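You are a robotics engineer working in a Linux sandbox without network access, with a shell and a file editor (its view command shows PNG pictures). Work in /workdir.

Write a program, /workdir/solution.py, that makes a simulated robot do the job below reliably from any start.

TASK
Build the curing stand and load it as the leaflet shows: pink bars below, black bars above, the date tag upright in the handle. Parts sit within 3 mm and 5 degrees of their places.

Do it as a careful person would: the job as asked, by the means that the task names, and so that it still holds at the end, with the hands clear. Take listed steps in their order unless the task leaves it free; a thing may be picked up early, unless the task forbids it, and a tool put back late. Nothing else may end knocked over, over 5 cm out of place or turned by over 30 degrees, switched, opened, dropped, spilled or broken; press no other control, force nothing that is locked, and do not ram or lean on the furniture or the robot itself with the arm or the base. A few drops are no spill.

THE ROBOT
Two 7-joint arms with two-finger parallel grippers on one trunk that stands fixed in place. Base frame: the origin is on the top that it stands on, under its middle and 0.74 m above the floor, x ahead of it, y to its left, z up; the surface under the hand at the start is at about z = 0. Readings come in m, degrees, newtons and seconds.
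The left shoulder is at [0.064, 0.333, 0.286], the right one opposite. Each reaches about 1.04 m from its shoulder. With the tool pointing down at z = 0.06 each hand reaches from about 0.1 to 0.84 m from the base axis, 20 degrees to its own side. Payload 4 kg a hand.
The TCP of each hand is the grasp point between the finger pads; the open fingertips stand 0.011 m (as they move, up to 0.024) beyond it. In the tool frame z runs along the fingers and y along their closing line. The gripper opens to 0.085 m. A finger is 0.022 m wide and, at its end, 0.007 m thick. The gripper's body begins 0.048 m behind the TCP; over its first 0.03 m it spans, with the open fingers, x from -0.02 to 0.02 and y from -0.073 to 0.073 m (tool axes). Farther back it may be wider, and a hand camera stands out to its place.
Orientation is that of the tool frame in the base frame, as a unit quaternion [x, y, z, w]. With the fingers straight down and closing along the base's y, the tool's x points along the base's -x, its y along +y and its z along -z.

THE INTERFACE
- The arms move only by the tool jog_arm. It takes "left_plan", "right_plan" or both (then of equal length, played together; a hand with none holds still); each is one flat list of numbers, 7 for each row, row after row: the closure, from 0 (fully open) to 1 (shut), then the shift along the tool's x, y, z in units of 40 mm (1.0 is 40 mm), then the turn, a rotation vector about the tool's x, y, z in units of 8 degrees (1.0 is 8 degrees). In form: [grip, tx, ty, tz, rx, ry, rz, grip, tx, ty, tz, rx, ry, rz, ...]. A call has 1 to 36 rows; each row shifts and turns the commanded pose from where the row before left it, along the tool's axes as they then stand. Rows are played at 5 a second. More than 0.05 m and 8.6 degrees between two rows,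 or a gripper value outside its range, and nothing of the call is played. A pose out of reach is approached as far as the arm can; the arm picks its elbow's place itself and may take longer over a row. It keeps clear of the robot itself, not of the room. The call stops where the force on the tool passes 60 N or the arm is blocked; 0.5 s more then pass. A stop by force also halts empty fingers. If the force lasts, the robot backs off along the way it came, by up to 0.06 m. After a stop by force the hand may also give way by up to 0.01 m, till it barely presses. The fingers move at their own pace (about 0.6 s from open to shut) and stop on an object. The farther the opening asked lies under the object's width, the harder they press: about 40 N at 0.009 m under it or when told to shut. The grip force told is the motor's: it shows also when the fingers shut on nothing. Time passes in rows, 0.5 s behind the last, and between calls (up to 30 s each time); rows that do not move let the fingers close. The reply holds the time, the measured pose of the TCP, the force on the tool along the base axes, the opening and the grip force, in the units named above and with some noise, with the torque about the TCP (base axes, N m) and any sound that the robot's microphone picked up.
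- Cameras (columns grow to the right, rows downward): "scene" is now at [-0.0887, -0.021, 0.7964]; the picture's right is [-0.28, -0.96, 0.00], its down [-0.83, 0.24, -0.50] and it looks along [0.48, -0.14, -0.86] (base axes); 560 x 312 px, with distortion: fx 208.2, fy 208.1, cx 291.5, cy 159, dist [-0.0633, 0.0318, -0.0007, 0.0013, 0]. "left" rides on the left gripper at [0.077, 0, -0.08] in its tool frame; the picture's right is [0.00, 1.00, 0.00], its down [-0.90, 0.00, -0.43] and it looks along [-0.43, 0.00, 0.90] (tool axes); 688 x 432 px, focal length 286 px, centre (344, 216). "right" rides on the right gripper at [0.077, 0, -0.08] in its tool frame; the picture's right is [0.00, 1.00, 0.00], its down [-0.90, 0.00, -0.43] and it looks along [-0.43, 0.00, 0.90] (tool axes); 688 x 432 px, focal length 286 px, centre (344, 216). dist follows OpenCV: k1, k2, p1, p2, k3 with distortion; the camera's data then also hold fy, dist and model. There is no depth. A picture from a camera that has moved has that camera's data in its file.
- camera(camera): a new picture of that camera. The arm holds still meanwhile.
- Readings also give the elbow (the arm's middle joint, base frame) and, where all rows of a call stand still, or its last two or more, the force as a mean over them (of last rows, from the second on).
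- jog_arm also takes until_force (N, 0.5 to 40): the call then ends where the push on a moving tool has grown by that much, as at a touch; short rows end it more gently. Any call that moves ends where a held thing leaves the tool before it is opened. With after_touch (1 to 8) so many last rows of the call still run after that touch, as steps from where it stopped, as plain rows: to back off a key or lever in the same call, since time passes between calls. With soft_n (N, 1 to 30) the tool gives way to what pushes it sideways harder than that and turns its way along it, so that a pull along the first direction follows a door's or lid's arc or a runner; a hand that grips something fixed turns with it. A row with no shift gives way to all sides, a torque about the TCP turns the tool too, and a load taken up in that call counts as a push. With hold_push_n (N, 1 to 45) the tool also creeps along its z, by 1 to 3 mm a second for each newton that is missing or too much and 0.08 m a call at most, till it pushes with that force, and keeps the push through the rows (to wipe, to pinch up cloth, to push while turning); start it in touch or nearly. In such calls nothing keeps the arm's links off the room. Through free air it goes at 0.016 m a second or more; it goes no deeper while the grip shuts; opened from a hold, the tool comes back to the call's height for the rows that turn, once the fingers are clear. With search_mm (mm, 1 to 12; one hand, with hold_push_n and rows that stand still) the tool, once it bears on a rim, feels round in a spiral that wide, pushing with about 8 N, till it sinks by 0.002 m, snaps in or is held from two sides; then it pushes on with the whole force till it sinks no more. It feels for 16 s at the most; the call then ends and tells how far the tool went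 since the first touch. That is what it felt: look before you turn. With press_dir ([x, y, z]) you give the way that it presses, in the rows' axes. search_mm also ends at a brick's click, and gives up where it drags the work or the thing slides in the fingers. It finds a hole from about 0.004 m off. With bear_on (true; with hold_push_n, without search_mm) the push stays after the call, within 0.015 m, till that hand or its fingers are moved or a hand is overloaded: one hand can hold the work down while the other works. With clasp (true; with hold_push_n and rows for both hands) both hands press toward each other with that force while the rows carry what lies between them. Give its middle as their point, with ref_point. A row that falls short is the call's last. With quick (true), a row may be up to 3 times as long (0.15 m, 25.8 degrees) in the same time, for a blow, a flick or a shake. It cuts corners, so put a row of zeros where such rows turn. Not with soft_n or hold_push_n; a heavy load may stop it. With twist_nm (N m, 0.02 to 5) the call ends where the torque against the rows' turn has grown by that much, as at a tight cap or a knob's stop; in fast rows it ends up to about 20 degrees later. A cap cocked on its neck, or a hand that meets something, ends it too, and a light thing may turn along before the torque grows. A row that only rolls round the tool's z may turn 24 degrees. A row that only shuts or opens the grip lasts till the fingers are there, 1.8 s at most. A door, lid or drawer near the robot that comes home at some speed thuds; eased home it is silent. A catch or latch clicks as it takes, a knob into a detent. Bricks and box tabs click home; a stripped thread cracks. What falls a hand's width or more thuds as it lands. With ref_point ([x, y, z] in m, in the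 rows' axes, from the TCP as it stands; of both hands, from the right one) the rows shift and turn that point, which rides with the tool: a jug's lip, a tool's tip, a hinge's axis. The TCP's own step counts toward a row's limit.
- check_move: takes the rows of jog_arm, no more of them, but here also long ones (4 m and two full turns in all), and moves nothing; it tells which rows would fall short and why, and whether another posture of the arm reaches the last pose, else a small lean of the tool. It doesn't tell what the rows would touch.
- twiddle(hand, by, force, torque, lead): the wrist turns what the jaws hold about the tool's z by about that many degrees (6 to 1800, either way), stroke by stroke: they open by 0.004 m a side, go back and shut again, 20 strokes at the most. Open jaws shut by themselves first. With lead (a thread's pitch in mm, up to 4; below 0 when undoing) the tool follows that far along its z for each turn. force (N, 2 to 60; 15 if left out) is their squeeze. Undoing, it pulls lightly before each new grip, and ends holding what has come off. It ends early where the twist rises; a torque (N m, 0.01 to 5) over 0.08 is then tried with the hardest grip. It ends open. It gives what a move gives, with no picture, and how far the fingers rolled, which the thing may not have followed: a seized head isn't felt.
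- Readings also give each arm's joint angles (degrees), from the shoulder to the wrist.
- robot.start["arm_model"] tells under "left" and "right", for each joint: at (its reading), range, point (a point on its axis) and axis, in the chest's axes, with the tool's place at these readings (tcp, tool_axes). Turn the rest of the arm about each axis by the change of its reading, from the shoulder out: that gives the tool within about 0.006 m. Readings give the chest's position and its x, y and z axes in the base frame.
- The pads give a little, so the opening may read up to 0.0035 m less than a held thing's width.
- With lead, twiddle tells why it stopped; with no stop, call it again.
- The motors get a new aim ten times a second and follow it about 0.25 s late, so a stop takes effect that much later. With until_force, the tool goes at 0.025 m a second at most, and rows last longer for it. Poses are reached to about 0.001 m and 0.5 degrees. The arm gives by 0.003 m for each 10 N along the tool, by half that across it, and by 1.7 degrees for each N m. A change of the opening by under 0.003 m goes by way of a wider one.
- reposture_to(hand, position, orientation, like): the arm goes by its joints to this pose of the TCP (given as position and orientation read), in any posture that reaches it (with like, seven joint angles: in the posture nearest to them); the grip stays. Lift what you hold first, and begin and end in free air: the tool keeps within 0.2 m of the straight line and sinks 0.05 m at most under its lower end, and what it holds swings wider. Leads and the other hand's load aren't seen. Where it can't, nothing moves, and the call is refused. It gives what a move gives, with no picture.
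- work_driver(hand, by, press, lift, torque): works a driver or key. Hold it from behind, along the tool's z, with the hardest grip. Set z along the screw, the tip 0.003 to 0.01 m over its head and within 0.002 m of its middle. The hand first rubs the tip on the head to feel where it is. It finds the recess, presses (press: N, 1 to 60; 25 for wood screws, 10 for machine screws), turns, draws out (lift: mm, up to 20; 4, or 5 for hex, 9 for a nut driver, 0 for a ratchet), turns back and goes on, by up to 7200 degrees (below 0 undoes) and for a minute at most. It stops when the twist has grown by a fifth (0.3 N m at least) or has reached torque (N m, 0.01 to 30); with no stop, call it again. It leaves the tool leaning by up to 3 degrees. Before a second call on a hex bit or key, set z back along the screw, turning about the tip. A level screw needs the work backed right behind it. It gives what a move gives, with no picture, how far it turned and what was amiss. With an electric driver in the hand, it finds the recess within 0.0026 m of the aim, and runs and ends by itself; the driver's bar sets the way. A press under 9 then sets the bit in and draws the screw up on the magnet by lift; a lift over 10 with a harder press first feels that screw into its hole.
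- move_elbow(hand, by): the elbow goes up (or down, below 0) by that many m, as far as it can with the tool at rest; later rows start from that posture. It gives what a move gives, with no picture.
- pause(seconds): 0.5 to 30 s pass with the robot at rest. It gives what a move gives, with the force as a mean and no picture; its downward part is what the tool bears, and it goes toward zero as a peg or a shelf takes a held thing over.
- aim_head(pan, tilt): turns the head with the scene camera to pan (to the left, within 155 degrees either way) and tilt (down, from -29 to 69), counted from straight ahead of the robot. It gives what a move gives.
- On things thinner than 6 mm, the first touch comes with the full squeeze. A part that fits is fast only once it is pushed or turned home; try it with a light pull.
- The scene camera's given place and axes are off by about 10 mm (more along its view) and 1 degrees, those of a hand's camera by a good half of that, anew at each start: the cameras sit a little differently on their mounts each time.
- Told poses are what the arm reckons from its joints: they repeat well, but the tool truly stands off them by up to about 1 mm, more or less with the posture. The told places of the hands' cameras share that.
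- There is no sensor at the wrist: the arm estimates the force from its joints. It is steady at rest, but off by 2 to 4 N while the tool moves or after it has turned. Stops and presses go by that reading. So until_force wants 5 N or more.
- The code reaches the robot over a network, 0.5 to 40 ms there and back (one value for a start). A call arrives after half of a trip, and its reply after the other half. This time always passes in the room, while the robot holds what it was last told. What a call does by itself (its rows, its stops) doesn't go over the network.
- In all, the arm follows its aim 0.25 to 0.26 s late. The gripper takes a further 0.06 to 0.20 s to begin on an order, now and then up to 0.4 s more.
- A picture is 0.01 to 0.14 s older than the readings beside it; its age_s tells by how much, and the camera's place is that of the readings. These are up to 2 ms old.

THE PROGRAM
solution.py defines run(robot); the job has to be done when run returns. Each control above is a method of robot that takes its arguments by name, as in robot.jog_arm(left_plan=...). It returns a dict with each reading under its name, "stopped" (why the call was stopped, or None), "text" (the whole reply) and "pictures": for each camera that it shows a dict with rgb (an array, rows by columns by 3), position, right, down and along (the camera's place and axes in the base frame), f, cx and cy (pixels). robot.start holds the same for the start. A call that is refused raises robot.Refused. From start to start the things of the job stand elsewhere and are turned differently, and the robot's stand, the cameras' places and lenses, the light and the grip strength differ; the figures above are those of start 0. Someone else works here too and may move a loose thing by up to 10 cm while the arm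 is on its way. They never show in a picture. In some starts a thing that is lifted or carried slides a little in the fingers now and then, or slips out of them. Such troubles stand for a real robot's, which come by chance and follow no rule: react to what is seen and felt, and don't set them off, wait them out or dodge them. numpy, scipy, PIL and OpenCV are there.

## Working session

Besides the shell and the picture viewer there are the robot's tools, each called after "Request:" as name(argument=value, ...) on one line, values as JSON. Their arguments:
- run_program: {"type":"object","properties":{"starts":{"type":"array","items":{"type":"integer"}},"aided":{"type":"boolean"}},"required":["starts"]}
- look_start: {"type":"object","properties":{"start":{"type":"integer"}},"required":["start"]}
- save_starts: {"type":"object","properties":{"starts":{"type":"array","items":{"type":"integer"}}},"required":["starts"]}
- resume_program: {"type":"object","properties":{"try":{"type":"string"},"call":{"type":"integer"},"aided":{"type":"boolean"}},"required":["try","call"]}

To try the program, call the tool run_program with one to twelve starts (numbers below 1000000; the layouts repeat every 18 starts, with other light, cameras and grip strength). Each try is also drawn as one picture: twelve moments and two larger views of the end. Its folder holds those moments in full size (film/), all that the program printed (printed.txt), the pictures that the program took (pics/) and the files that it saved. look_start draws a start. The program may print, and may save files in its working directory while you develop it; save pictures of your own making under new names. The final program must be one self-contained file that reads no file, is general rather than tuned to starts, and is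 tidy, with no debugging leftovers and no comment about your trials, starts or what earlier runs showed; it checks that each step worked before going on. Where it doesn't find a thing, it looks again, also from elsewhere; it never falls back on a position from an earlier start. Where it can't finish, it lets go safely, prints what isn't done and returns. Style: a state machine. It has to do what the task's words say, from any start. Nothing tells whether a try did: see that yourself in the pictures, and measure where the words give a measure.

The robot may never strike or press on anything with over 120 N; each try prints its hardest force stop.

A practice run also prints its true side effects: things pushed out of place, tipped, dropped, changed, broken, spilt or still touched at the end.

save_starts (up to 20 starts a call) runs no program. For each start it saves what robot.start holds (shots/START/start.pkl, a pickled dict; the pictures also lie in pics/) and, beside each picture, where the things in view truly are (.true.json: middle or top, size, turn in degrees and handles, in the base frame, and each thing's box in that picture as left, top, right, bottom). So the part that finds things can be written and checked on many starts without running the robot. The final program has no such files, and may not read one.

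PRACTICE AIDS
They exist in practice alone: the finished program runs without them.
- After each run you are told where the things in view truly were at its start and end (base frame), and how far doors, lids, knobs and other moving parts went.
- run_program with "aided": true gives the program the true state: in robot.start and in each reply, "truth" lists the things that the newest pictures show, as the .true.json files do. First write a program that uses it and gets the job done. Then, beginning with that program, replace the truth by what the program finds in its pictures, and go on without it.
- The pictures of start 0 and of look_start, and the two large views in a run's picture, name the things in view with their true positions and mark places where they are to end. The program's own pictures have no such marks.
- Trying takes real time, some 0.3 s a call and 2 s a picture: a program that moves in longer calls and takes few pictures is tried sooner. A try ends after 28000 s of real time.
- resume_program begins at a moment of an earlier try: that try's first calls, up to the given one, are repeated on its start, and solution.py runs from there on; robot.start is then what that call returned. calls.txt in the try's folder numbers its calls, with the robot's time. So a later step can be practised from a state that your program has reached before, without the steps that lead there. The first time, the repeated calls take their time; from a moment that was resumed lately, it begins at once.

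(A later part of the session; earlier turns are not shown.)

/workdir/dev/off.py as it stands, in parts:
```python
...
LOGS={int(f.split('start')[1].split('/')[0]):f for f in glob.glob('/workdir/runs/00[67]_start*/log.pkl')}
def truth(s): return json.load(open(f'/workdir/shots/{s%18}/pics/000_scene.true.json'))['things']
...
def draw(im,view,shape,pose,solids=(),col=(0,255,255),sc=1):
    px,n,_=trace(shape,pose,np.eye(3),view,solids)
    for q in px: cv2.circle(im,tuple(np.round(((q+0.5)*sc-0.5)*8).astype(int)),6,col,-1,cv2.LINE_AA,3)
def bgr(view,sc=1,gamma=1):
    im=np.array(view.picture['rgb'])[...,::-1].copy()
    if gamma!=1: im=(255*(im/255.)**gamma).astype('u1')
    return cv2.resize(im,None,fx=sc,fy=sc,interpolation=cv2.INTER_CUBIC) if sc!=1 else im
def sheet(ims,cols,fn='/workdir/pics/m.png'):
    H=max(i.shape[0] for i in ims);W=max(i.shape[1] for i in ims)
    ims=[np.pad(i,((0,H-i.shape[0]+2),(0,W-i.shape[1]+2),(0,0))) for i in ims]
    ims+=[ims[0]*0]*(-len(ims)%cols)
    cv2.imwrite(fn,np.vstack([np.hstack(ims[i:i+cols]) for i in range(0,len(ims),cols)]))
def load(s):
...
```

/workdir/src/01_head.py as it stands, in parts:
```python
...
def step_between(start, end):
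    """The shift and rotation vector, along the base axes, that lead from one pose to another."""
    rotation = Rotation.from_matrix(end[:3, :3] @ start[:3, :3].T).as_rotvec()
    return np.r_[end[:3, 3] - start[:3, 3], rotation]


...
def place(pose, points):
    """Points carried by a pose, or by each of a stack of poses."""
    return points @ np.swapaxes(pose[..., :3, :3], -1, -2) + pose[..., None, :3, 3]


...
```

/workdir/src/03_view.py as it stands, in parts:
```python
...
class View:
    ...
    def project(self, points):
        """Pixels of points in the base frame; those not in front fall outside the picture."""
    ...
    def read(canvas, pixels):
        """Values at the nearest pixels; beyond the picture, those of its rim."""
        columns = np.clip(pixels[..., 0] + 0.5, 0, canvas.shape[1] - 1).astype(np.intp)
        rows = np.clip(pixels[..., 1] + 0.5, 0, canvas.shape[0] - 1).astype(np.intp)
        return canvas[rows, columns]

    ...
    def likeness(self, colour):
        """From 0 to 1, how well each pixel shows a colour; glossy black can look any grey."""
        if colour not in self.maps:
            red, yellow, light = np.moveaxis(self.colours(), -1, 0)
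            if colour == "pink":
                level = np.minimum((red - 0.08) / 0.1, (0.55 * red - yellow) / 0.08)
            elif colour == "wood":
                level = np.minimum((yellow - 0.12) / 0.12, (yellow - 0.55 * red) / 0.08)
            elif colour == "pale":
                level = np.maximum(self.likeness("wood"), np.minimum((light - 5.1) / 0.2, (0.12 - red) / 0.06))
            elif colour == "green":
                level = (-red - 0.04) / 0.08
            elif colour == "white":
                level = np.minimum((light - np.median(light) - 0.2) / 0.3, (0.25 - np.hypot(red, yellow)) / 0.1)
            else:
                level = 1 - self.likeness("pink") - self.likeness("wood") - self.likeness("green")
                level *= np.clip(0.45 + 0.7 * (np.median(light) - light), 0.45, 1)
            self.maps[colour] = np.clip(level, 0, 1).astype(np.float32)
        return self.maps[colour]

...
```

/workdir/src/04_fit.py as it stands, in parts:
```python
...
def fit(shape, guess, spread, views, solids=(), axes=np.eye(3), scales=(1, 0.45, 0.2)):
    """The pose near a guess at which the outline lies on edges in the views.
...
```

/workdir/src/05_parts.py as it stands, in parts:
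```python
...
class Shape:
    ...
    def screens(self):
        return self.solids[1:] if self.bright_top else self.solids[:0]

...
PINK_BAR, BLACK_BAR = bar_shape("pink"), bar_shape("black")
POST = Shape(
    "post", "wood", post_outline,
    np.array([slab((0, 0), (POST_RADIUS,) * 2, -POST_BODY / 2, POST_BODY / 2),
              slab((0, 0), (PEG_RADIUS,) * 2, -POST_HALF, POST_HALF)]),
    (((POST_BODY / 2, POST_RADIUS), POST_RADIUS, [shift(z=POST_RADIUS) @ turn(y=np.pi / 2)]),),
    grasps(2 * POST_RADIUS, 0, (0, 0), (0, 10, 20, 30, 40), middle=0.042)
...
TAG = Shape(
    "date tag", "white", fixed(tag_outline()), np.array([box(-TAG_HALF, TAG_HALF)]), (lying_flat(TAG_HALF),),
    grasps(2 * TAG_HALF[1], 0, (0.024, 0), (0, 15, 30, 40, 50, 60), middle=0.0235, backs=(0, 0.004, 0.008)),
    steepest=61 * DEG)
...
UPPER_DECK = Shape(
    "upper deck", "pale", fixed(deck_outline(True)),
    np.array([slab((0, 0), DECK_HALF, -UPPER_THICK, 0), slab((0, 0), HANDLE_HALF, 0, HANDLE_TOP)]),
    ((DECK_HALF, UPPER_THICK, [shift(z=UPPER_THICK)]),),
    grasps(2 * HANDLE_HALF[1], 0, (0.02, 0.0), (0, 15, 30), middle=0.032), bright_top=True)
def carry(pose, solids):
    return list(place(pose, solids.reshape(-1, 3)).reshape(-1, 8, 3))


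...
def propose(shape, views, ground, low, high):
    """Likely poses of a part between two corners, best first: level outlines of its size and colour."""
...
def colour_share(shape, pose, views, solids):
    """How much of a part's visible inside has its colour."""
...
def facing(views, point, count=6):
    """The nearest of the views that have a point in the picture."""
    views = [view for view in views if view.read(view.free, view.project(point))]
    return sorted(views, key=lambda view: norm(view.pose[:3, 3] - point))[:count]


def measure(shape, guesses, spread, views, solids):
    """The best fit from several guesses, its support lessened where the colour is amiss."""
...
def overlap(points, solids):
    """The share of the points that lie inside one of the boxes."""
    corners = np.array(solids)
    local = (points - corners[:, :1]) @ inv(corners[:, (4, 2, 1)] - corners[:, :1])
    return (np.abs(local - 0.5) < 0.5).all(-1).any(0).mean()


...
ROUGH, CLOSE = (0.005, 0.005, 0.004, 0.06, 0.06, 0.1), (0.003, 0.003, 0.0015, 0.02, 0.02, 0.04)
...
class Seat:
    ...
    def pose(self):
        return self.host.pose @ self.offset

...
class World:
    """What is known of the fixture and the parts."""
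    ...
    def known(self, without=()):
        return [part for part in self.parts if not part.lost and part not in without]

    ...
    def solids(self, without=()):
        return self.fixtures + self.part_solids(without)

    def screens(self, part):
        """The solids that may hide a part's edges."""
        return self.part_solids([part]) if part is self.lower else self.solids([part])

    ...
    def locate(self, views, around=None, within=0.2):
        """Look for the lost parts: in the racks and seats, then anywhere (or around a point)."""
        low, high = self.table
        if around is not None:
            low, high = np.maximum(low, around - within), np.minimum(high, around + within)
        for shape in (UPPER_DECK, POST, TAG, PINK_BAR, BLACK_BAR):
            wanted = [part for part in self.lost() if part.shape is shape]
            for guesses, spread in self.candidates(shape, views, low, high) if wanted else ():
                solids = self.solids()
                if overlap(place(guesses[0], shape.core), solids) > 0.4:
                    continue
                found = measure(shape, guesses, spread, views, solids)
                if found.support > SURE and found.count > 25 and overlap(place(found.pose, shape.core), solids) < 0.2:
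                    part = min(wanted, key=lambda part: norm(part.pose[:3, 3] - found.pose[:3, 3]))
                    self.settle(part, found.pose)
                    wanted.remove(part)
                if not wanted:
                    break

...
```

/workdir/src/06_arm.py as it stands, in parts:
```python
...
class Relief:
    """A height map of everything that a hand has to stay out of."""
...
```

```bash
cd /workdir && cat dev/off.py dev/e4.py dev/e5.py dev/t_plan.py dev/t_det.py dev/t_cal.py; ls runs/010_start7 runs/010_start7/* | head -40
```

```text
import glob,pickle,json,time,sys
exec(''.join(open(f).read() for f in sorted(glob.glob('/workdir/src/*.py'))))
np.set_printoptions(precision=2,suppress=True,linewidth=200)
LOGS={int(f.split('start')[1].split('/')[0]):f for f in glob.glob('/workdir/runs/00[67]_start*/log.pkl')}
def truth(s): return json.load(open(f'/workdir/shots/{s%18}/pics/000_scene.true.json'))['things']
def mkview(side,r,p,mount=CAMERA_MOUNT):
    tool=make_pose((camera_pose(p)@inv(CAMERA_MOUNT))[:3,:3],r[side+'_position'])
    return View(p,tool@mount,tool,r[side+'_grip_width'])
def draw(im,view,shape,pose,solids=(),col=(0,255,255),sc=1):
    px,n,_=trace(shape,pose,np.eye(3),view,solids)
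    for q in px: cv2.circle(im,tuple(np.round(((q+0.5)*sc-0.5)*8).astype(int)),6,col,-1,cv2.LINE_AA,3)
def bgr(view,sc=1,gamma=1):
    im=np.array(view.picture['rgb'])[...,::-1].copy()
    if gamma!=1: im=(255*(im/255.)**gamma).astype('u1')
    return cv2.resize(im,None,fx=sc,fy=sc,interpolation=cv2.INTER_CUBIC) if sc!=1 else im
def sheet(ims,cols,fn='/workdir/pics/m.png'):
    H=max(i.shape[0] for i in ims);W=max(i.shape[1] for i in ims)
    ims=[np.pad(i,((0,H-i.shape[0]+2),(0,W-i.shape[1]+2),(0,0))) for i in ims]
    ims+=[ims[0]*0]*(-len(ims)%cols)
    cv2.imwrite(fn,np.vstack([np.hstack(ims[i:i+cols]) for i in range(0,len(ims),cols)]))
def load(s):
    site,L=pickle.load(open(LOGS[s],'rb'))
    V=[];fr=[]
    for side in ('left','right'):
        E=sorted([e for e in L if e[0]==side],key=lambda e:e[1])
        vs=[mkview(side,r,p) for sd,t,r,p in E]
        mount,frame=calibrate(vs,site);fr.append(frame)
        for (sd,t,r,p) in E:
            v=mkview(side,r,p,mount);v.tag=sd[0]+t;V.append(v)
    return fr,V
def wire(im,view,c,col=(0,255,255),sc=1):
    q=(view.project(c)+0.5)*sc-0.5
    for i in range(8):
        for k in (1,2,4):
            if not i&k: cv2.line(im,tuple(np.round(q[i]*8).astype(int)),tuple(np.round(q[i|k]*8).astype(int)),col,1,cv2.LINE_AA,3)
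from types import SimpleNamespace as NS
def fake_arms(s=0):
    st=pickle.load(open(f'/workdir/shots/{s%18}/start.pkl','rb'))
    return [Arm(NS(start=st),sd,dict(st)) for sd in ('left','right')]

import pickle,time
def run(robot):
    rd=dict(robot.start); LOG=[]
    arms=[Arm(robot,s,rd) for s in ('left','right')]
    def snap(a,tag):
        pic=robot.camera(camera=a.side)['pictures'][a.side]
        LOG.append((a.side,tag,{k:v for k,v in rd.items() if k!='pictures'},pic))
    for a in arms:
        t=a.tool(); up=t.copy(); up[2,3]=max(t[2,3],0.33); up[0,3]=min(t[0,3],0.42)
        g=up.copy(); g[:3,3]=(0.38,a.outward*0.36,0.38)
        a.follow([up,g])
    for a in arms:
        a.reposture(a.home())
    rd.update(robot.aim_head(pan=0,tilt=62))
    p=robot.camera(camera='scene')['pictures']['scene']
    LOG.append(('scene','scene',None,p))
    sc,site=find_site(View(p,camera_pose(p))); print(sc,site[:3,3],heading(site)/DEG)
    rel=Relief([place(site,box((0.09,-0.22,0),(0.3,0.22,0.265))),place(site,box((0.29,-1,0),(0.6,1,1))),place(site,box((-0.4,-0.6,0),(0.1,0.6,0.15)))])
    for a in arms:
        s=a.outward
        def go(x,y,z,yaw,tag):
            g=site@shift(x,y,z)@turn(z=yaw*DEG)@TOOL_DOWN
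            r=a.route(a.aim,g,rel,hand_points(FULL_OPENING))
            if r is None: print('no route',tag,a.slack(g)/DEG); return
            a.follow(r); snap(a,tag)
        go(-0.06,s*0.52,0.36,s*45,'sC')
        go(0.07,s*0.38,0.36,0,'sA')
        go(-0.02,s*0.30,0.36,-s*90,'sD')
        go(-0.12,s*0.20,0.36,0,'sB')
        go(-0.01,s*0.0,0.20,0,'c0')
        go(-0.03,s*0.01,0.20,-s*90,'c1')
        go(-0.03,s*0.04,0.20,s*70,'c2')
        go(0.0,s*0.06,0.30,-s*20,'c3')
        a.follow(a.route(a.aim,a.home(),rel,hand_points(FULL_OPENING)))
    pickle.dump((site,LOG),open('log.pkl','wb'))

import pickle
def run(robot):
    rd=dict(robot.start); LOG=[]
    L,R=arms=[Arm(robot,s,rd) for s in ('left','right')]
    def snap(a,tag):
        pic=robot.camera(camera=a.side)['pictures'][a.side]
        LOG.append((a.side,tag,{k:v for k,v in rd.items() if k!='pictures'},pic))
    for a in arms:
        t=a.tool(); up=t.copy(); up[2,3]=max(t[2,3],0.33); up[0,3]=min(t[0,3],0.42)
        g=up.copy(); g[:3,3]=(0.38,a.outward*0.36,0.38)
        a.follow([up,g])
    for a in arms:
        a.reposture(a.home());print(a.sense('joint angles'))
    site=shift(0.442,0.02)
    rel=Relief([place(site,box((0.09,-0.22,0),(0.3,0.22,0.265))),place(site,box((0.29,-1,0),(0.6,1,1))),place(site,box((-0.4,-0.6,0),(0.1,0.6,0.15)))])
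    def go(a,g):
        r=a.route(a.aim,g,rel,hand_points(FULL_OPENING))
        if r is None: print('no route',a.slack(g)/DEG); return
        a.follow(r);j=a.sense('joint angles');t=rd['t'];p=a.tool();a.raise_elbow();print(a.side,np.round(a.posture(g)/DEG),np.round(j),np.round(a.sense('joint angles')),round(rd['t']-t,1),np.round(1000*step_between(p,a.tool())[:3],1))
    for k,(x,y,z,yaw) in enumerate(((-0.01,0,0.2,0),(-0.03,-0.01,0.2,90),(-0.03,-0.04,0.2,-70),(-0.12,-0.2,0.36,0))):
        go(R,site@shift(x,y,z)@turn(z=yaw*DEG)@TOOL_DOWN);snap(R,'c%d'%k)
    # right tool points to +y, camera on the lower... upper side, looking level
    g=shift(0.36,0.08,0.30)@turn(z=-np.pi/2)@turn(y=60*DEG)@TOOL_DOWN
    print(R.slack(g)/DEG)
    go(R,g)
    for yaw in (0,-90,90):
        go(L,shift(0.36,0.22,0.21)@turn(z=yaw*DEG)@TOOL_DOWN)
        for o in ((0.085,) if yaw==0 else (0.085,0.037,0.013)):
            L.set_opening(o);L.jog(L.still(3));snap(R,'h')
    pickle.dump((site,LOG),open('log.pkl','wb'))
exec(open('/workdir/dev/off.py').read())
def true_world(s,flip=0):
    T=truth(s);d=[t for t in T if t['name']=='lower deck'][0]['centre']
    w=World(shift(d[0],d[1]))
    for t in T:
        sh={'rose soap':PINK_BAR,'charcoal soap':BLACK_BAR,'upper deck':UPPER_DECK,'post':POST,'date tag':TAG}.get(t['name'])
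        if not sh: continue
        P=shift(*t['centre'])@turn(z=t['yaw']*DEG)
        if sh is UPPER_DECK: P=P@turn(z=np.pi/2)@shift(z=-0.014)
        elif t['tilt']>45: P=P@turn(z=flip*np.pi)@turn(x=np.pi/2)
        w.settle([p for p in w.lost() if p.shape is sh][0],P)
    return w
if __name__=='__main__':
  for s in (range(18) if len(sys.argv)<2 else map(int,sys.argv[1:])):
   for flip in ((0,1) if any(t['tilt']>45 for t in truth(s)) else (0,)):
    w=true_world(s,flip);arms=fake_arms(s);out=[];t0=time.time()
    if w.lost(): print('lost',[p.shape.name for p in w.lost()])
    while w.empty_seats():
        sh=w.empty_seats()[0].shape;best=None
        for stages in range(3):
            for p in [p for p in w.known() if p.shape is sh and not p.seat]:
                pl=Planner(w,arms,p,Counter())
                m=pl.plan(p.pose,pl.variants([q for q in w.empty_seats() if q.shape is sh]),stages)
                if m and (not best or m.cost<best[0].cost): best=(m,p)
            if best: break
        if not best: out.append('FAIL '+sh.name);break
        m,p=best;w.settle(p,m.seat.pose)
        out.append('%s%s%.1f%s%s'%(sh.name[:2],m.arm.side[0].upper(),m.cost,'' if m.grasp.lean==0 else '/%d'%round(m.grasp.lean/DEG),('w' if m.grasp.width>0.05 else '')+'*'*stages))
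    print(s,flip,'%.0fs'%(time.time()-t0),*out,flush=True)
exec(open('/workdir/dev/off.py').read())
NM={'rose soap':PINK_BAR,'charcoal soap':BLACK_BAR,'upper deck':UPPER_DECK}
for s in (sorted(LOGS) if len(sys.argv)<2 else map(int,sys.argv[1:])):
    fr,V=load(s);site=fr[0];fx=fixture_solids(site);ground=Relief(fx[:1]);full=Relief(fx)
    c=place(site,box((TABLE_X[0],TABLE_Y[0],0),(TABLE_X[1],TABLE_Y[1],0)))
    SV=[v for v in V if v.tag[1]=='s']
    for nm,sh in NM.items():
        T=[t for t in truth(s) if t['name']==nm]
        t0=time.time();P=propose(sh,SV,ground,c.min(0),c.max(0));t1=time.time()
        P=[p for p in P if full.height(p[1][0][:3,3])<0.015]
        out=[]
        for t in T:
            r=[k for k,(sc,G) in enumerate(P) if norm(G[0][:2,3]-t['centre'][:2])<0.012 and abs(G[0][2,3]-t['centre'][2])<0.025]
            if not r: out.append('MISS');continue
            f=measure(sh,P[r[0]][1],(0.005,0.005,0.004,0.06,0.06,0.1),SV,fx)
            cen=f.pose[:3,3] if sh is not UPPER_DECK else place(f.pose,np.array([[0,0,0.014]]))[0]
            out.append('#%d %.2f s%.2f d%.0f|'%(r[0],P[r[0]][0],f.support,1000*norm(cen-t['centre'])))
        print(s,nm[0],'%.1f'%(t1-t0),len(P),*out)
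exec(open('/workdir/dev/off.py').read())
for s in sorted(LOGS):
    t0=time.time();fr,V=load(s)
    tr=[t for t in truth(s) if t['name']=='lower deck'][0]['centre']
    print(s,[(1000*(f[:2,3]-tr[:2]),round(float(heading(f)/DEG),2)) for f in fr],round(time.time()-t0,1))
    if s==15:
        ims=[]
        for v in (V[8],V[10],V[13],V[15]):
            im=bgr(v,1.4)
            for c in fixture_solids(fr[1]):
                if (place(inv(v.pose),c)[:,2]>0.02).all(): wire(im,v,c,sc=1.4)
            for c in finger_solids(0.085): wire(im,v,place(v.tool,c),(0,0,255),sc=1.4)
            ims.append(im)
        sheet(ims,2)
runs/010_start7/calls.txt
runs/010_start7/film.png
runs/010_start7/log.pkl
runs/010_start7/printed.txt
runs/010_start7/solution.py

runs/010_start7:
calls.txt
film
film.png
log.pkl
pics
printed.txt
solution.py

runs/010_start7/film:
00_0s.png
01_6s.png
02_15s.png
03_25s.png
04_32s.png
05_39s.png
06_45s.png
07_53s.png
08_58s.png
09_67s.png
10_72s.png
11_75s.png

runs/010_start7/pics:
000_left.json
000_left.png
000_right.json
000_right.png
000_scene.json
000_scene.png
009_right.json
009_right.png
013_right.json
013_right.png
```

Request:
look_start(start=3)

```text
t: 0.0
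left_position: [0.4252, 0.1757, 0.2568]
left_orientation: [-0.001, 1.0, 0.0, 0.0]
left_wrist_force: [0.0, 0.0, 0.0]
left_ft_torque: [0.0, 0.0, 0.0]
left_grip_width: 0.0851
left_grip_force: 0.1
left_joint angles: [-4.9, 18.7, -36.7, 97.8, 12.0, 67.5, 145.0]
left_elbow: [0.19, 0.348, 0.6862]
right_position: [0.4867, -0.2422, 0.2928]
right_orientation: [0.0, 1.0, 0.0, 0.001]
right_wrist_force: [0.0, 0.0, 0.0]
right_ft_torque: [0.0, 0.0, 0.0]
right_grip_width: 0.0851
right_grip_force: 0.1
right_joint angles: [-27.0, 30.1, -62.1, 85.7, 26.8, 80.2, 143.6]
right_elbow: [0.24, -0.4307, 0.6529]
chest position: [0.0001, -0.0001, 0.2858]
chest axes: [[1.0, 0.0004, 0.0], [-0.0004, 1.0, 0.0], [0.0, 0.0, 1.0]]
head pan, tilt: [12.3, 64.2]
pictures: runs/011_start3/pics/000_scene.png, runs/011_start3/pics/000_right.png, runs/011_start3/pics/000_left.png
```

View /workdir/runs/011_start3/pics/000_scene.png

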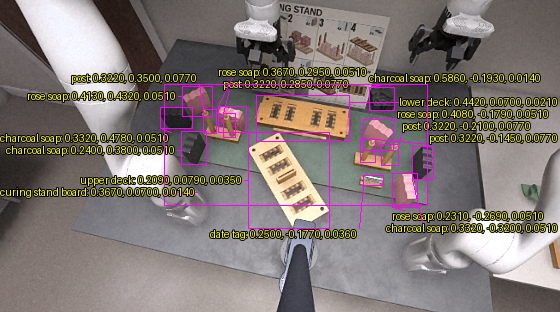

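```bash
cd /workdir && python3 -c "
import json
for s in (3,7):
    d=json.load(open(f'shots/{s}/pics/000_scene.true.json'))
    print([k for k in d])
    for t in d['things']: print({k:v for k,v in t.items() if k!='box'})
"; cat runs/010_start7/calls.txt | head -20
```

```text
['time_s', 'things']
{'name': 'upper deck', 'centre': [0.209, 0.079, 0.035], 'size': [0.3, 0.116, 0.052], 'yaw': -138.0, 'tilt': 3, 'foot_top_z': [0.0, 0.07]}
{'name': 'post', 'centre': [0.322, 0.285, 0.077], 'size': [0.018, 0.018, 0.132], 'yaw': -90.0, 'tilt': 0, 'foot_top_z': [0.011, 0.143]}
{'name': 'post', 'centre': [0.322, 0.35, 0.077], 'size': [0.018, 0.018, 0.132], 'yaw': -90.0, 'tilt': 0, 'foot_top_z': [0.011, 0.143]}
{'name': 'post', 'centre': [0.322, -0.145, 0.077], 'size': [0.018, 0.018, 0.132], 'yaw': -90.0, 'tilt': 0, 'foot_top_z': [0.011, 0.143]}
{'name': 'post', 'centre': [0.322, -0.21, 0.077], 'size': [0.018, 0.018, 0.132], 'yaw': -90.0, 'tilt': 0, 'foot_top_z': [0.011, 0.143]}
{'name': 'rose soap', 'centre': [0.367, 0.295, 0.051], 'size': [0.075, 0.028, 0.083], 'yaw': -95.0, 'tilt': 0, 'foot_top_z': [0.009, 0.092]}
{'name': 'rose soap', 'centre': [0.231, -0.269, 0.051], 'size': [0.075, 0.028, 0.083], 'yaw': 13.0, 'tilt': 0, 'foot_top_z': [0.009, 0.092]}
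{'name': 'rose soap', 'centre': [0.413, 0.432, 0.051], 'size': [0.075, 0.028, 0.083], 'yaw': -42.0, 'tilt': 0, 'foot_top_z': [0.009, 0.092]}
{'name': 'rose soap', 'centre': [0.408, -0.179, 0.051], 'size': [0.075, 0.028, 0.083], 'yaw': 58.0, 'tilt': 0, 'foot_top_z': [0.009, 0.092]}
{'name': 'charcoal soap', 'centre': [0.586, -0.193, 0.014], 'size': [0.075, 0.028, 0.083], 'yaw': -78.0, 'tilt': 90, 'foot_top_z': [0.0, 0.028]}
{'name': 'charcoal soap', 'centre': [0.24, 0.38, 0.051], 'size': [0.075, 0.028, 0.083], 'yaw': 178.0, 'tilt': 0, 'foot_top_z': [0.009, 0.092]}
{'name': 'charcoal soap', 'centre': [0.332, -0.32, 0.051], 'size': [0.075, 0.028, 0.083], 'yaw': 1.0, 'tilt': 0, 'foot_top_z': [0.009, 0.092]}
{'name': 'charcoal soap', 'centre': [0.332, 0.478, 0.051], 'size': [0.075, 0.028, 0.083], 'yaw': 101.0, 'tilt': 0, 'foot_top_z': [0.009, 0.092]}
{'name': 'date tag', 'centre': [0.25, -0.177, 0.036], 'size': [0.05, 0.004, 0.045], 'yaw': -90.0, 'tilt': 0, 'foot_top_z': [0.013, 0.058]}
{'name': 'lower deck', 'centre': [0.442, 0.07, 0.021], 'size': [0.3, 0.116, 0.024], 'yaw': -90.0, 'tilt': 0, 'foot_top_z': [0.009, 0.033]}
{'name': 'curing stand board', 'centre': [0.367, 0.07, 0.014], 'size': [0.85, 0.3, 0.027], 'yaw': -90.0, 'tilt': 0, 'foot_top_z': [0.0, 0.027]}
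['time_s', 'things']
{'name': 'upper deck', 'centre': [0.24, 0.046, 0.035], 'size': [0.3, 0.116, 0.052], 'yaw': -90.0, 'tilt': 0, 'foot_top_z': [0.009, 0.062]}
{'name': 'post', 'centre': [0.322, 0.235, 0.077], 'size': [0.018, 0.018, 0.132], 'yaw': -90.0, 'tilt': 0, 'foot_top_z': [0.011, 0.143]}
{'name': 'post', 'centre': [0.322, 0.3, 0.077], 'size': [0.018, 0.018, 0.132], 'yaw': -90.0, 'tilt': 0, 'foot_top_z': [0.011, 0.143]}
{'name': 'post', 'centre': [0.322, -0.195, 0.077], 'size': [0.018, 0.018, 0.132], 'yaw': -90.0, 'tilt': 0, 'foot_top_z': [0.011, 0.143]}
{'name': 'post', 'centre': [0.322, -0.26, 0.077], 'size': [0.018, 0.018, 0.132], 'yaw': -90.0, 'tilt': 0, 'foot_top_z': [0.011, 0.143]}
{'name': 'rose soap', 'centre': [0.538, 0.523, 0.042], 'size': [0.075, 0.028, 0.083], 'yaw': 67.0, 'tilt': 0, 'foot_top_z': [0.0, 0.083]}
{'name': 'rose soap', 'centre': [0.318, -0.339, 0.051], 'size': [0.075, 0.028, 0.083], 'yaw': 95.0, 'tilt': 0, 'foot_top_z': [0.009, 0.092]}
{'name': 'rose soap', 'centre': [0.238, 0.225, 0.051], 'size': [0.075, 0.028, 0.083], 'yaw': 179.0, 'tilt': 0, 'foot_top_z': [0.009, 0.092]}
{'name': 'rose soap', 'centre': [0.481, -0.266, 0.051], 'size': [0.075, 0.028, 0.083], 'yaw': 107.0, 'tilt': 0, 'foot_top_z': [0.009, 0.092]}
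{'name': 'charcoal soap', 'centre': [0.159, -0.258, 0.014], 'size': [0.075, 0.028, 0.083], 'yaw': -77.0, 'tilt': 90, 'foot_top_z': [0.0, 0.028]}
{'name': 'charcoal soap', 'centre': [0.261, 0.348, 0.051], 'size': [0.075, 0.028, 0.083], 'yaw': -34.0, 'tilt': 0, 'foot_top_z': [0.009, 0.092]}
{'name': 'charcoal soap', 'centre': [0.462, -0.392, 0.051], 'size': [0.075, 0.028, 0.083], 'yaw': -46.0, 'tilt': 0, 'foot_top_z': [0.009, 0.092]}
{'name': 'charcoal soap', 'centre': [0.446, 0.251, 0.051], 'size': [0.075, 0.028, 0.083], 'yaw': -21.0, 'tilt': 0, 'foot_top_z': [0.009, 0.092]}
{'name': 'date tag', 'centre': [0.25, -0.227, 0.036], 'size': [0.05, 0.004, 0.045], 'yaw': -90.0, 'tilt': 0, 'foot_top_z': [0.013, 0.058]}
{'name': 'lower deck', 'centre': [0.442, 0.02, 0.021], 'size': [0.3, 0.116, 0.024], 'yaw': -90.0, 'tilt': 0, 'foot_top_z': [0.009, 0.033]}
{'name': 'leaflet', 'centre': [0.632, 0.02, 0.133], 'size': [0.42, 0.193, 0.265], 'yaw': -90.0, 'tilt': 0, 'foot_top_z': [0.0, 0.265]}
1 4.0 s jog_arm
2 5.9 s jog_arm
3 15.4 s reposture_to
4 24.8 s reposture_to
5 28.6 s jog_arm
6 28.7 s camera
7 32.2 s jog_arm
8 33.7 s move_elbow
9 33.7 s camera
10 38.6 s jog_arm
11 38.6 s camera
12 41.4 s jog_arm
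13 41.4 s camera
14 45.3 s jog_arm
15 47.8 s jog_arm
16 48.9 s jog_arm
17 50.0 s jog_arm
18 50.0 s camera
19 53.4 s jog_arm
20 54.5 s jog_arm
```

```bash
cd /workdir && cat > dev/t_loc.py <<'EOF'
exec(open('/workdir/dev/off.py').read())
NM={'rose soap':PINK_BAR,'charcoal soap':BLACK_BAR,'upper deck':UPPER_DECK,'post':POST,'date tag':TAG}
for s in (sorted(LOGS) if len(sys.argv)<2 else map(int,sys.argv[1:])):
    fr,V=load(s);w=World(fr[0]);t0=time.time()
    V=[v for v in V if v.tag[1:]!='c3']
    w.locate(V);out=[]
    for t in truth(s):
        if t['name'] not in NM: continue
        P=[p for p in w.known() if p.shape is NM[t['name']]]
        if not P: out.append(t['name'][:2]+':MISS');continue
        c=lambda p:p.pose[:3,3] if p.shape is not UPPER_DECK else place(p.pose,np.array([[0,0,0.014]]))[0]
        p=min(P,key=lambda p:norm(c(p)-t['centre']))
        f=measure(p.shape,[p.pose],CLOSE,V,w.screens(p))
        out.append('%s:%.0f/%.2f%s'%(t['name'][:2],1000*norm(c(p)-t['centre']),f.support,'' if t['tilt']>45 or p.pose[2,2]>0.9 else '!'))
    print(s,'%.1fs'%(time.time()-t0),*out,flush=True)
EOF
python3 dev/t_loc.py
```

```text
0 12.9s up:1/0.76 po:1/0.68 po:0/0.66 po:0/0.71 po:0/0.71 ro:1/0.79 ro:1/0.75 ro:1/0.77 ro:1/0.78 ch:1/0.79 ch:1/0.65 ch:1/0.69 ch:1/0.71 da:MISS
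2 13.7s up:1/0.72 po:1/0.68 po:1/0.68 po:1/0.68 po:1/0.71 ro:1/0.79 ro:1/0.78 ro:1/0.70 ro:1/0.71 ch:1/0.73 ch:2/0.65 ch:1/0.76 ch:1/0.65 da:MISS
3 11.4s up:2/0.75 po:0/0.73 po:0/0.75 po:1/0.67 po:1/0.65 ro:1/0.78 ro:1/0.72 ro:1/0.80 ro:1/0.79 ch:1/0.64 ch:1/0.75 ch:1/0.69 ch:1/0.75 da:MISS
7 14.0s up:1/0.78 po:1/0.73 po:1/0.72 po:1/0.66 po:1/0.65 ro:1/0.81 ro:0/0.72 ro:1/0.75 ro:0/0.75 ch:1/0.62 ch:1/0.74 ch:1/0.64 ch:0/0.66 da:MISS
8 12.0s up:1/0.78 po:0/0.69 po:0/0.68 po:0/0.75 po:0/0.70 ro:0/0.76 ro:0/0.77 ro:1/0.70 ro:0/0.78 ch:1/0.68 ch:1/0.67 ch:1/0.65 ch:1/0.67 da:MISS
10 13.1s up:1/0.75 po:0/0.62 po:0/0.68 po:1/0.69 po:1/0.74 ro:1/0.76 ro:0/0.69 ro:1/0.77 ro:0/0.80 ch:0/0.67 ch:340/0.74 ch:1/0.75 ch:1/0.74 da:MISS
11 12.6s up:1/0.70 po:1/0.64 po:1/0.62 po:1/0.70 po:1/0.74 ro:1/0.75 ro:1/0.82 ro:1/0.71 ro:1/0.75 ch:2/0.73 ch:2/0.69 ch:0/0.74 ch:1/0.71 da:MISS
12 14.1s up:1/0.75 po:0/0.69 po:1/0.65 po:1/0.71 po:0/0.72 ro:1/0.72 ro:1/0.77 ro:1/0.75 ro:0/0.82 ch:0/0.74 ch:1/0.65 ch:0/0.79 ch:2/0.66 da:MISS
15 13.5s up:1/0.81 po:1/0.74 po:1/0.72 po:1/0.72 po:1/0.73 ro:1/0.81 ro:1/0.80 ro:1/0.73 ro:1/0.77 ch:0/0.66 ch:1/0.77 ch:1/0.73 ch:2/0.74 da:MISS
16 12.4s up:1/0.74 po:1/0.63 po:1/0.67 po:0/0.66 po:0/0.66 ro:1/0.69 ro:1/0.80 ro:1/0.75 ro:0/0.77 ch:0/0.65 ch:1/0.67 ch:1/0.70 ch:3/0.65 da:MISS
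```

```bash
cd /workdir && cat > dev/t_tag.py <<'EOF'
exec(open('/workdir/dev/off.py').read())
ims=[]
for s in (7,15,3):
    fr,V=load(s);w=World(fr[0]);g=w.racks[-1].pose
    vs=facing(V,g[:3,3])
    f=fit(TAG,g,CLOSE,vs,w.solids());print(s,f.support,f.count,colour_share(TAG,f.pose,vs,w.solids()),1000*step_between(g,f.pose),[v.tag for v in vs],overlap(place(g,TAG.core),w.solids()))
    for v in vs[:5]:
        sc=4;im=bgr(v,sc);draw(im,v,TAG,f.pose,w.solids(),(0,0,255),sc=sc)
        c=(v.project(g[:3,3])*sc).astype(int);im=np.pad(im,((140,140),(140,140),(0,0)))
        ims.append(im[c[1]:c[1]+280,c[0]:c[0]+280])
sheet(ims,5)
EOF
python3 dev/t_tag.py
```

```text
7 0.627372856007513 456 0.059995558 [-0.71 -0.14  0.51 -1.51  3.   -1.22] ['lc0', 'rsB', 'rsD', 'lc2', 'rc3', 'lc3'] 0.25
15 0.7749376831310656 419 0.04010024 [-0.82 -0.36 -0.11  0.31  2.08 -1.32] ['lc0', 'rsB', 'rsD', 'lc2', 'rc3', 'lc3'] 0.25
3 0.6516997599275508 447 0.06867889 [-1.24 -1.19 -0.55  2.42  2.03  8.33] ['rsB', 'rsD', 'rc0', 'lc0', 'rc3', 'lc2'] 0.25
```

View /workdir/pics/m.png

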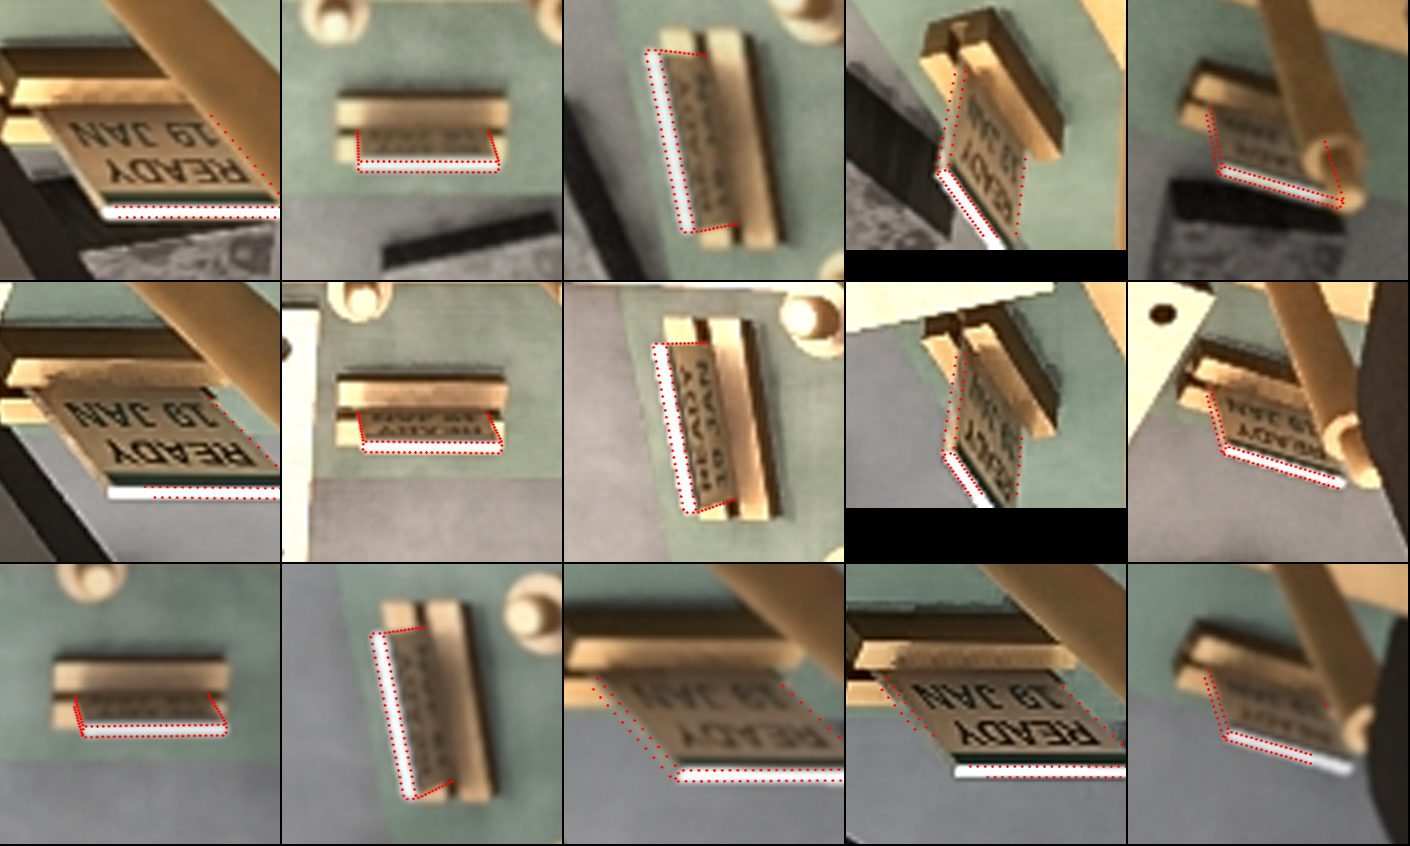

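```bash
cd /workdir && python3 - <<'EOF'
import re
p='src/03_view.py';s=open(p).read()
s=s.replace('''            elif colour == "white":
                level = np.minimum((light - np.median(light) - 0.2) / 0.3, (0.25 - np.hypot(red, yellow)) / 0.1)
''','')
open(p,'w').write(s)
p='src/05_parts.py';s=open(p).read()
s=s.replace('"date tag", "white"','"date tag", "pale"').replace('solids) < 0.2:','solids) < 0.3:')
open(p,'w').write(s)
EOF
python3 dev/t_loc.py 10 15; python3 -c "
import json
for t in json.load(open('shots/10/pics/000_scene.true.json'))['things']:
    if 'char' in t['name'] or 'deck' in t['name']: print(t['name'],t['centre'],t['yaw'],t['tilt'])"
cat > dev/t_x.py <<'EOF'
exec(open('/workdir/dev/off.py').read())
fr,V=load(10)
sheet([bgr(v,0.7,0.7) for v in V if v.tag[1]=='s'],4)
EOF
python3 dev/t_x.py
```

```text
10 8.9s up:1/0.75 po:0/0.62 po:0/0.68 po:1/0.69 po:1/0.74 ro:1/0.76 ro:0/0.69 ro:1/0.77 ro:0/0.80 ch:0/0.67 ch:340/0.74 ch:1/0.75 ch:1/0.74 da:1/0.74
15 8.1s up:1/0.81 po:1/0.74 po:1/0.72 po:1/0.72 po:1/0.73 ro:1/0.81 ro:1/0.80 ro:1/0.73 ro:1/0.77 ch:0/0.66 ch:1/0.77 ch:1/0.73 ch:2/0.74 da:1/0.74
upper deck [0.13, 0.059, 0.032] 87.0 5
charcoal soap [0.524, -0.286, 0.014] -135.0 90
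charcoal soap [0.281, 0.074, 0.051] -99.0 0
charcoal soap [0.018, -0.158, 0.042] 25.0 0
charcoal soap [0.27, 0.413, 0.051] -52.0 0
lower deck [0.392, 0.02, 0.021] -90.0 0
```

View /workdir/pics/m.png

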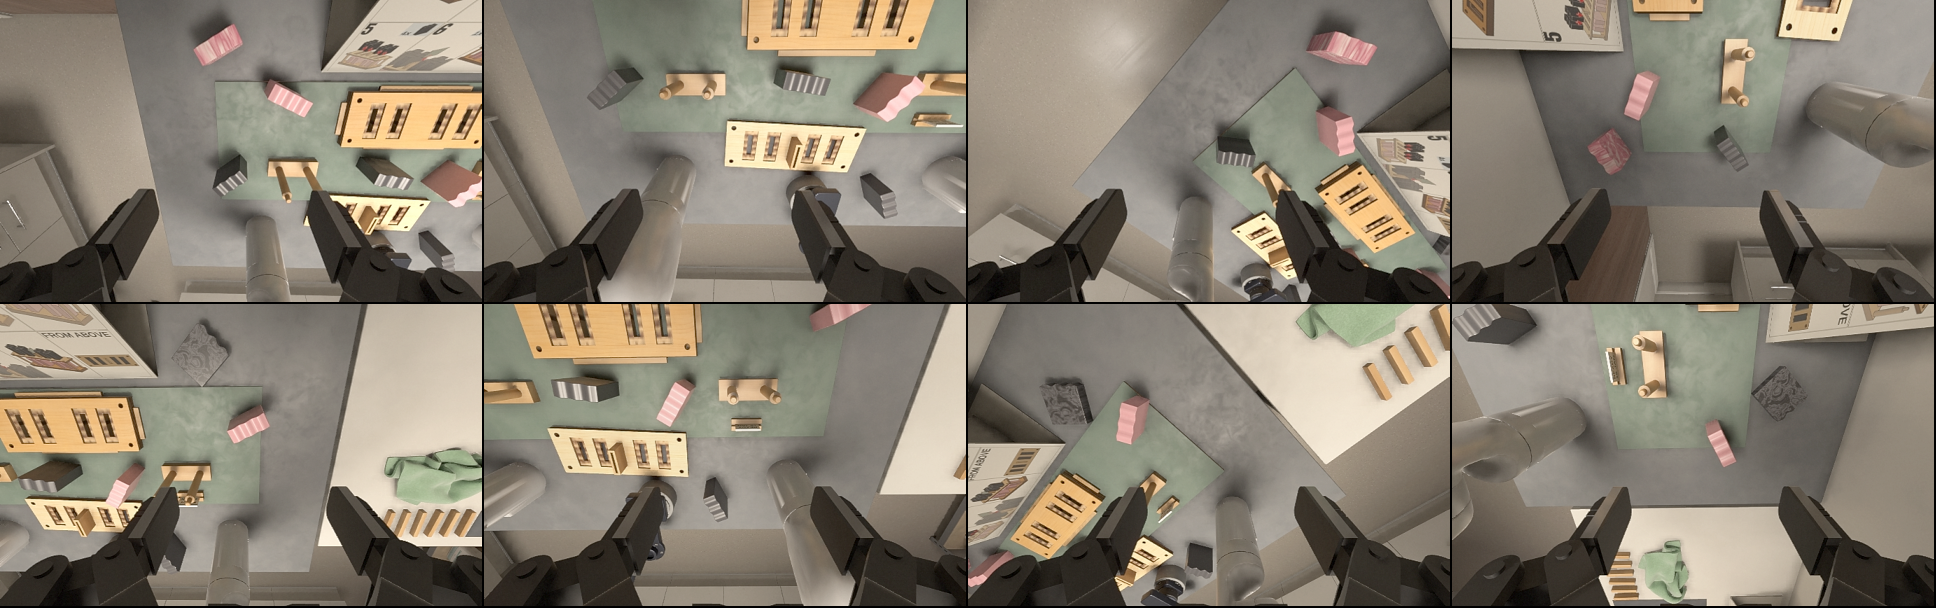

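```bash
cd /workdir && cat > dev/t_x.py <<'EOF'
exec(open('/workdir/dev/off.py').read())
fr,V=load(10);w=World(fr[0]);V=[v for v in V if v.tag[1:]!='c3']
w.locate(V)
print([(p.shape.name,p.pose[:3,3]) for p in w.parts if p.shape is BLACK_BAR])
for vs in (V,[v for v in V if v.tag[1]=='s']):
    plate=carry(w.upper.pose, UPPER_DECK.solids[:1])
    P=propose(BLACK_BAR,vs,Relief(w.fixtures[:2]+plate),*w.table)
    for k,(sc,G) in enumerate(P[:60]):
        if norm(G[0][:2,3]-(0.281,0.074))<0.03:
            f=measure(BLACK_BAR,G,ROUGH,V,w.solids());print(k,sc,G[0][:3,3],f.support,f.count,colour_share(BLACK_BAR,f.pose,facing(V,G[0][:3,3]),w.solids()),f.pose[:3,3])
    print(len(P),[round(float(p[0]),2) for p in P[:26]])
EOF
python3 dev/t_x.py
```

```text
[('black bar', array([ 0.02, -0.16,  0.04])), ('black bar', array([0.27, 0.41, 0.05])), ('black bar', array([ 0.52, -0.29,  0.01])), ('black bar', array([0.39, 0.02, 0.  ]))]
8 0.18345710650305855 [0.28 0.07 0.05] 0.5177417234393622 698 0.35096985 [0.28 0.07 0.05]
502 [0.43, 0.3, 0.24, 0.22, 0.2, 0.2, 0.19, 0.18, 0.18, 0.18, 0.17, 0.16, 0.15, 0.15, 0.15, 0.14, 0.14, 0.14, 0.14, 0.14, 0.14, 0.13, 0.13, 0.13, 0.13, 0.12]
3 0.22702730059186296 [0.28 0.07 0.05] 0.5177417234393622 698 0.35096985 [0.28 0.07 0.05]
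485 [0.41, 0.29, 0.26, 0.23, 0.22, 0.21, 0.2, 0.2, 0.2, 0.2, 0.2, 0.19, 0.18, 0.18, 0.18, 0.18, 0.16, 0.16, 0.15, 0.15, 0.15, 0.14, 0.14, 0.14, 0.14, 0.13]
```

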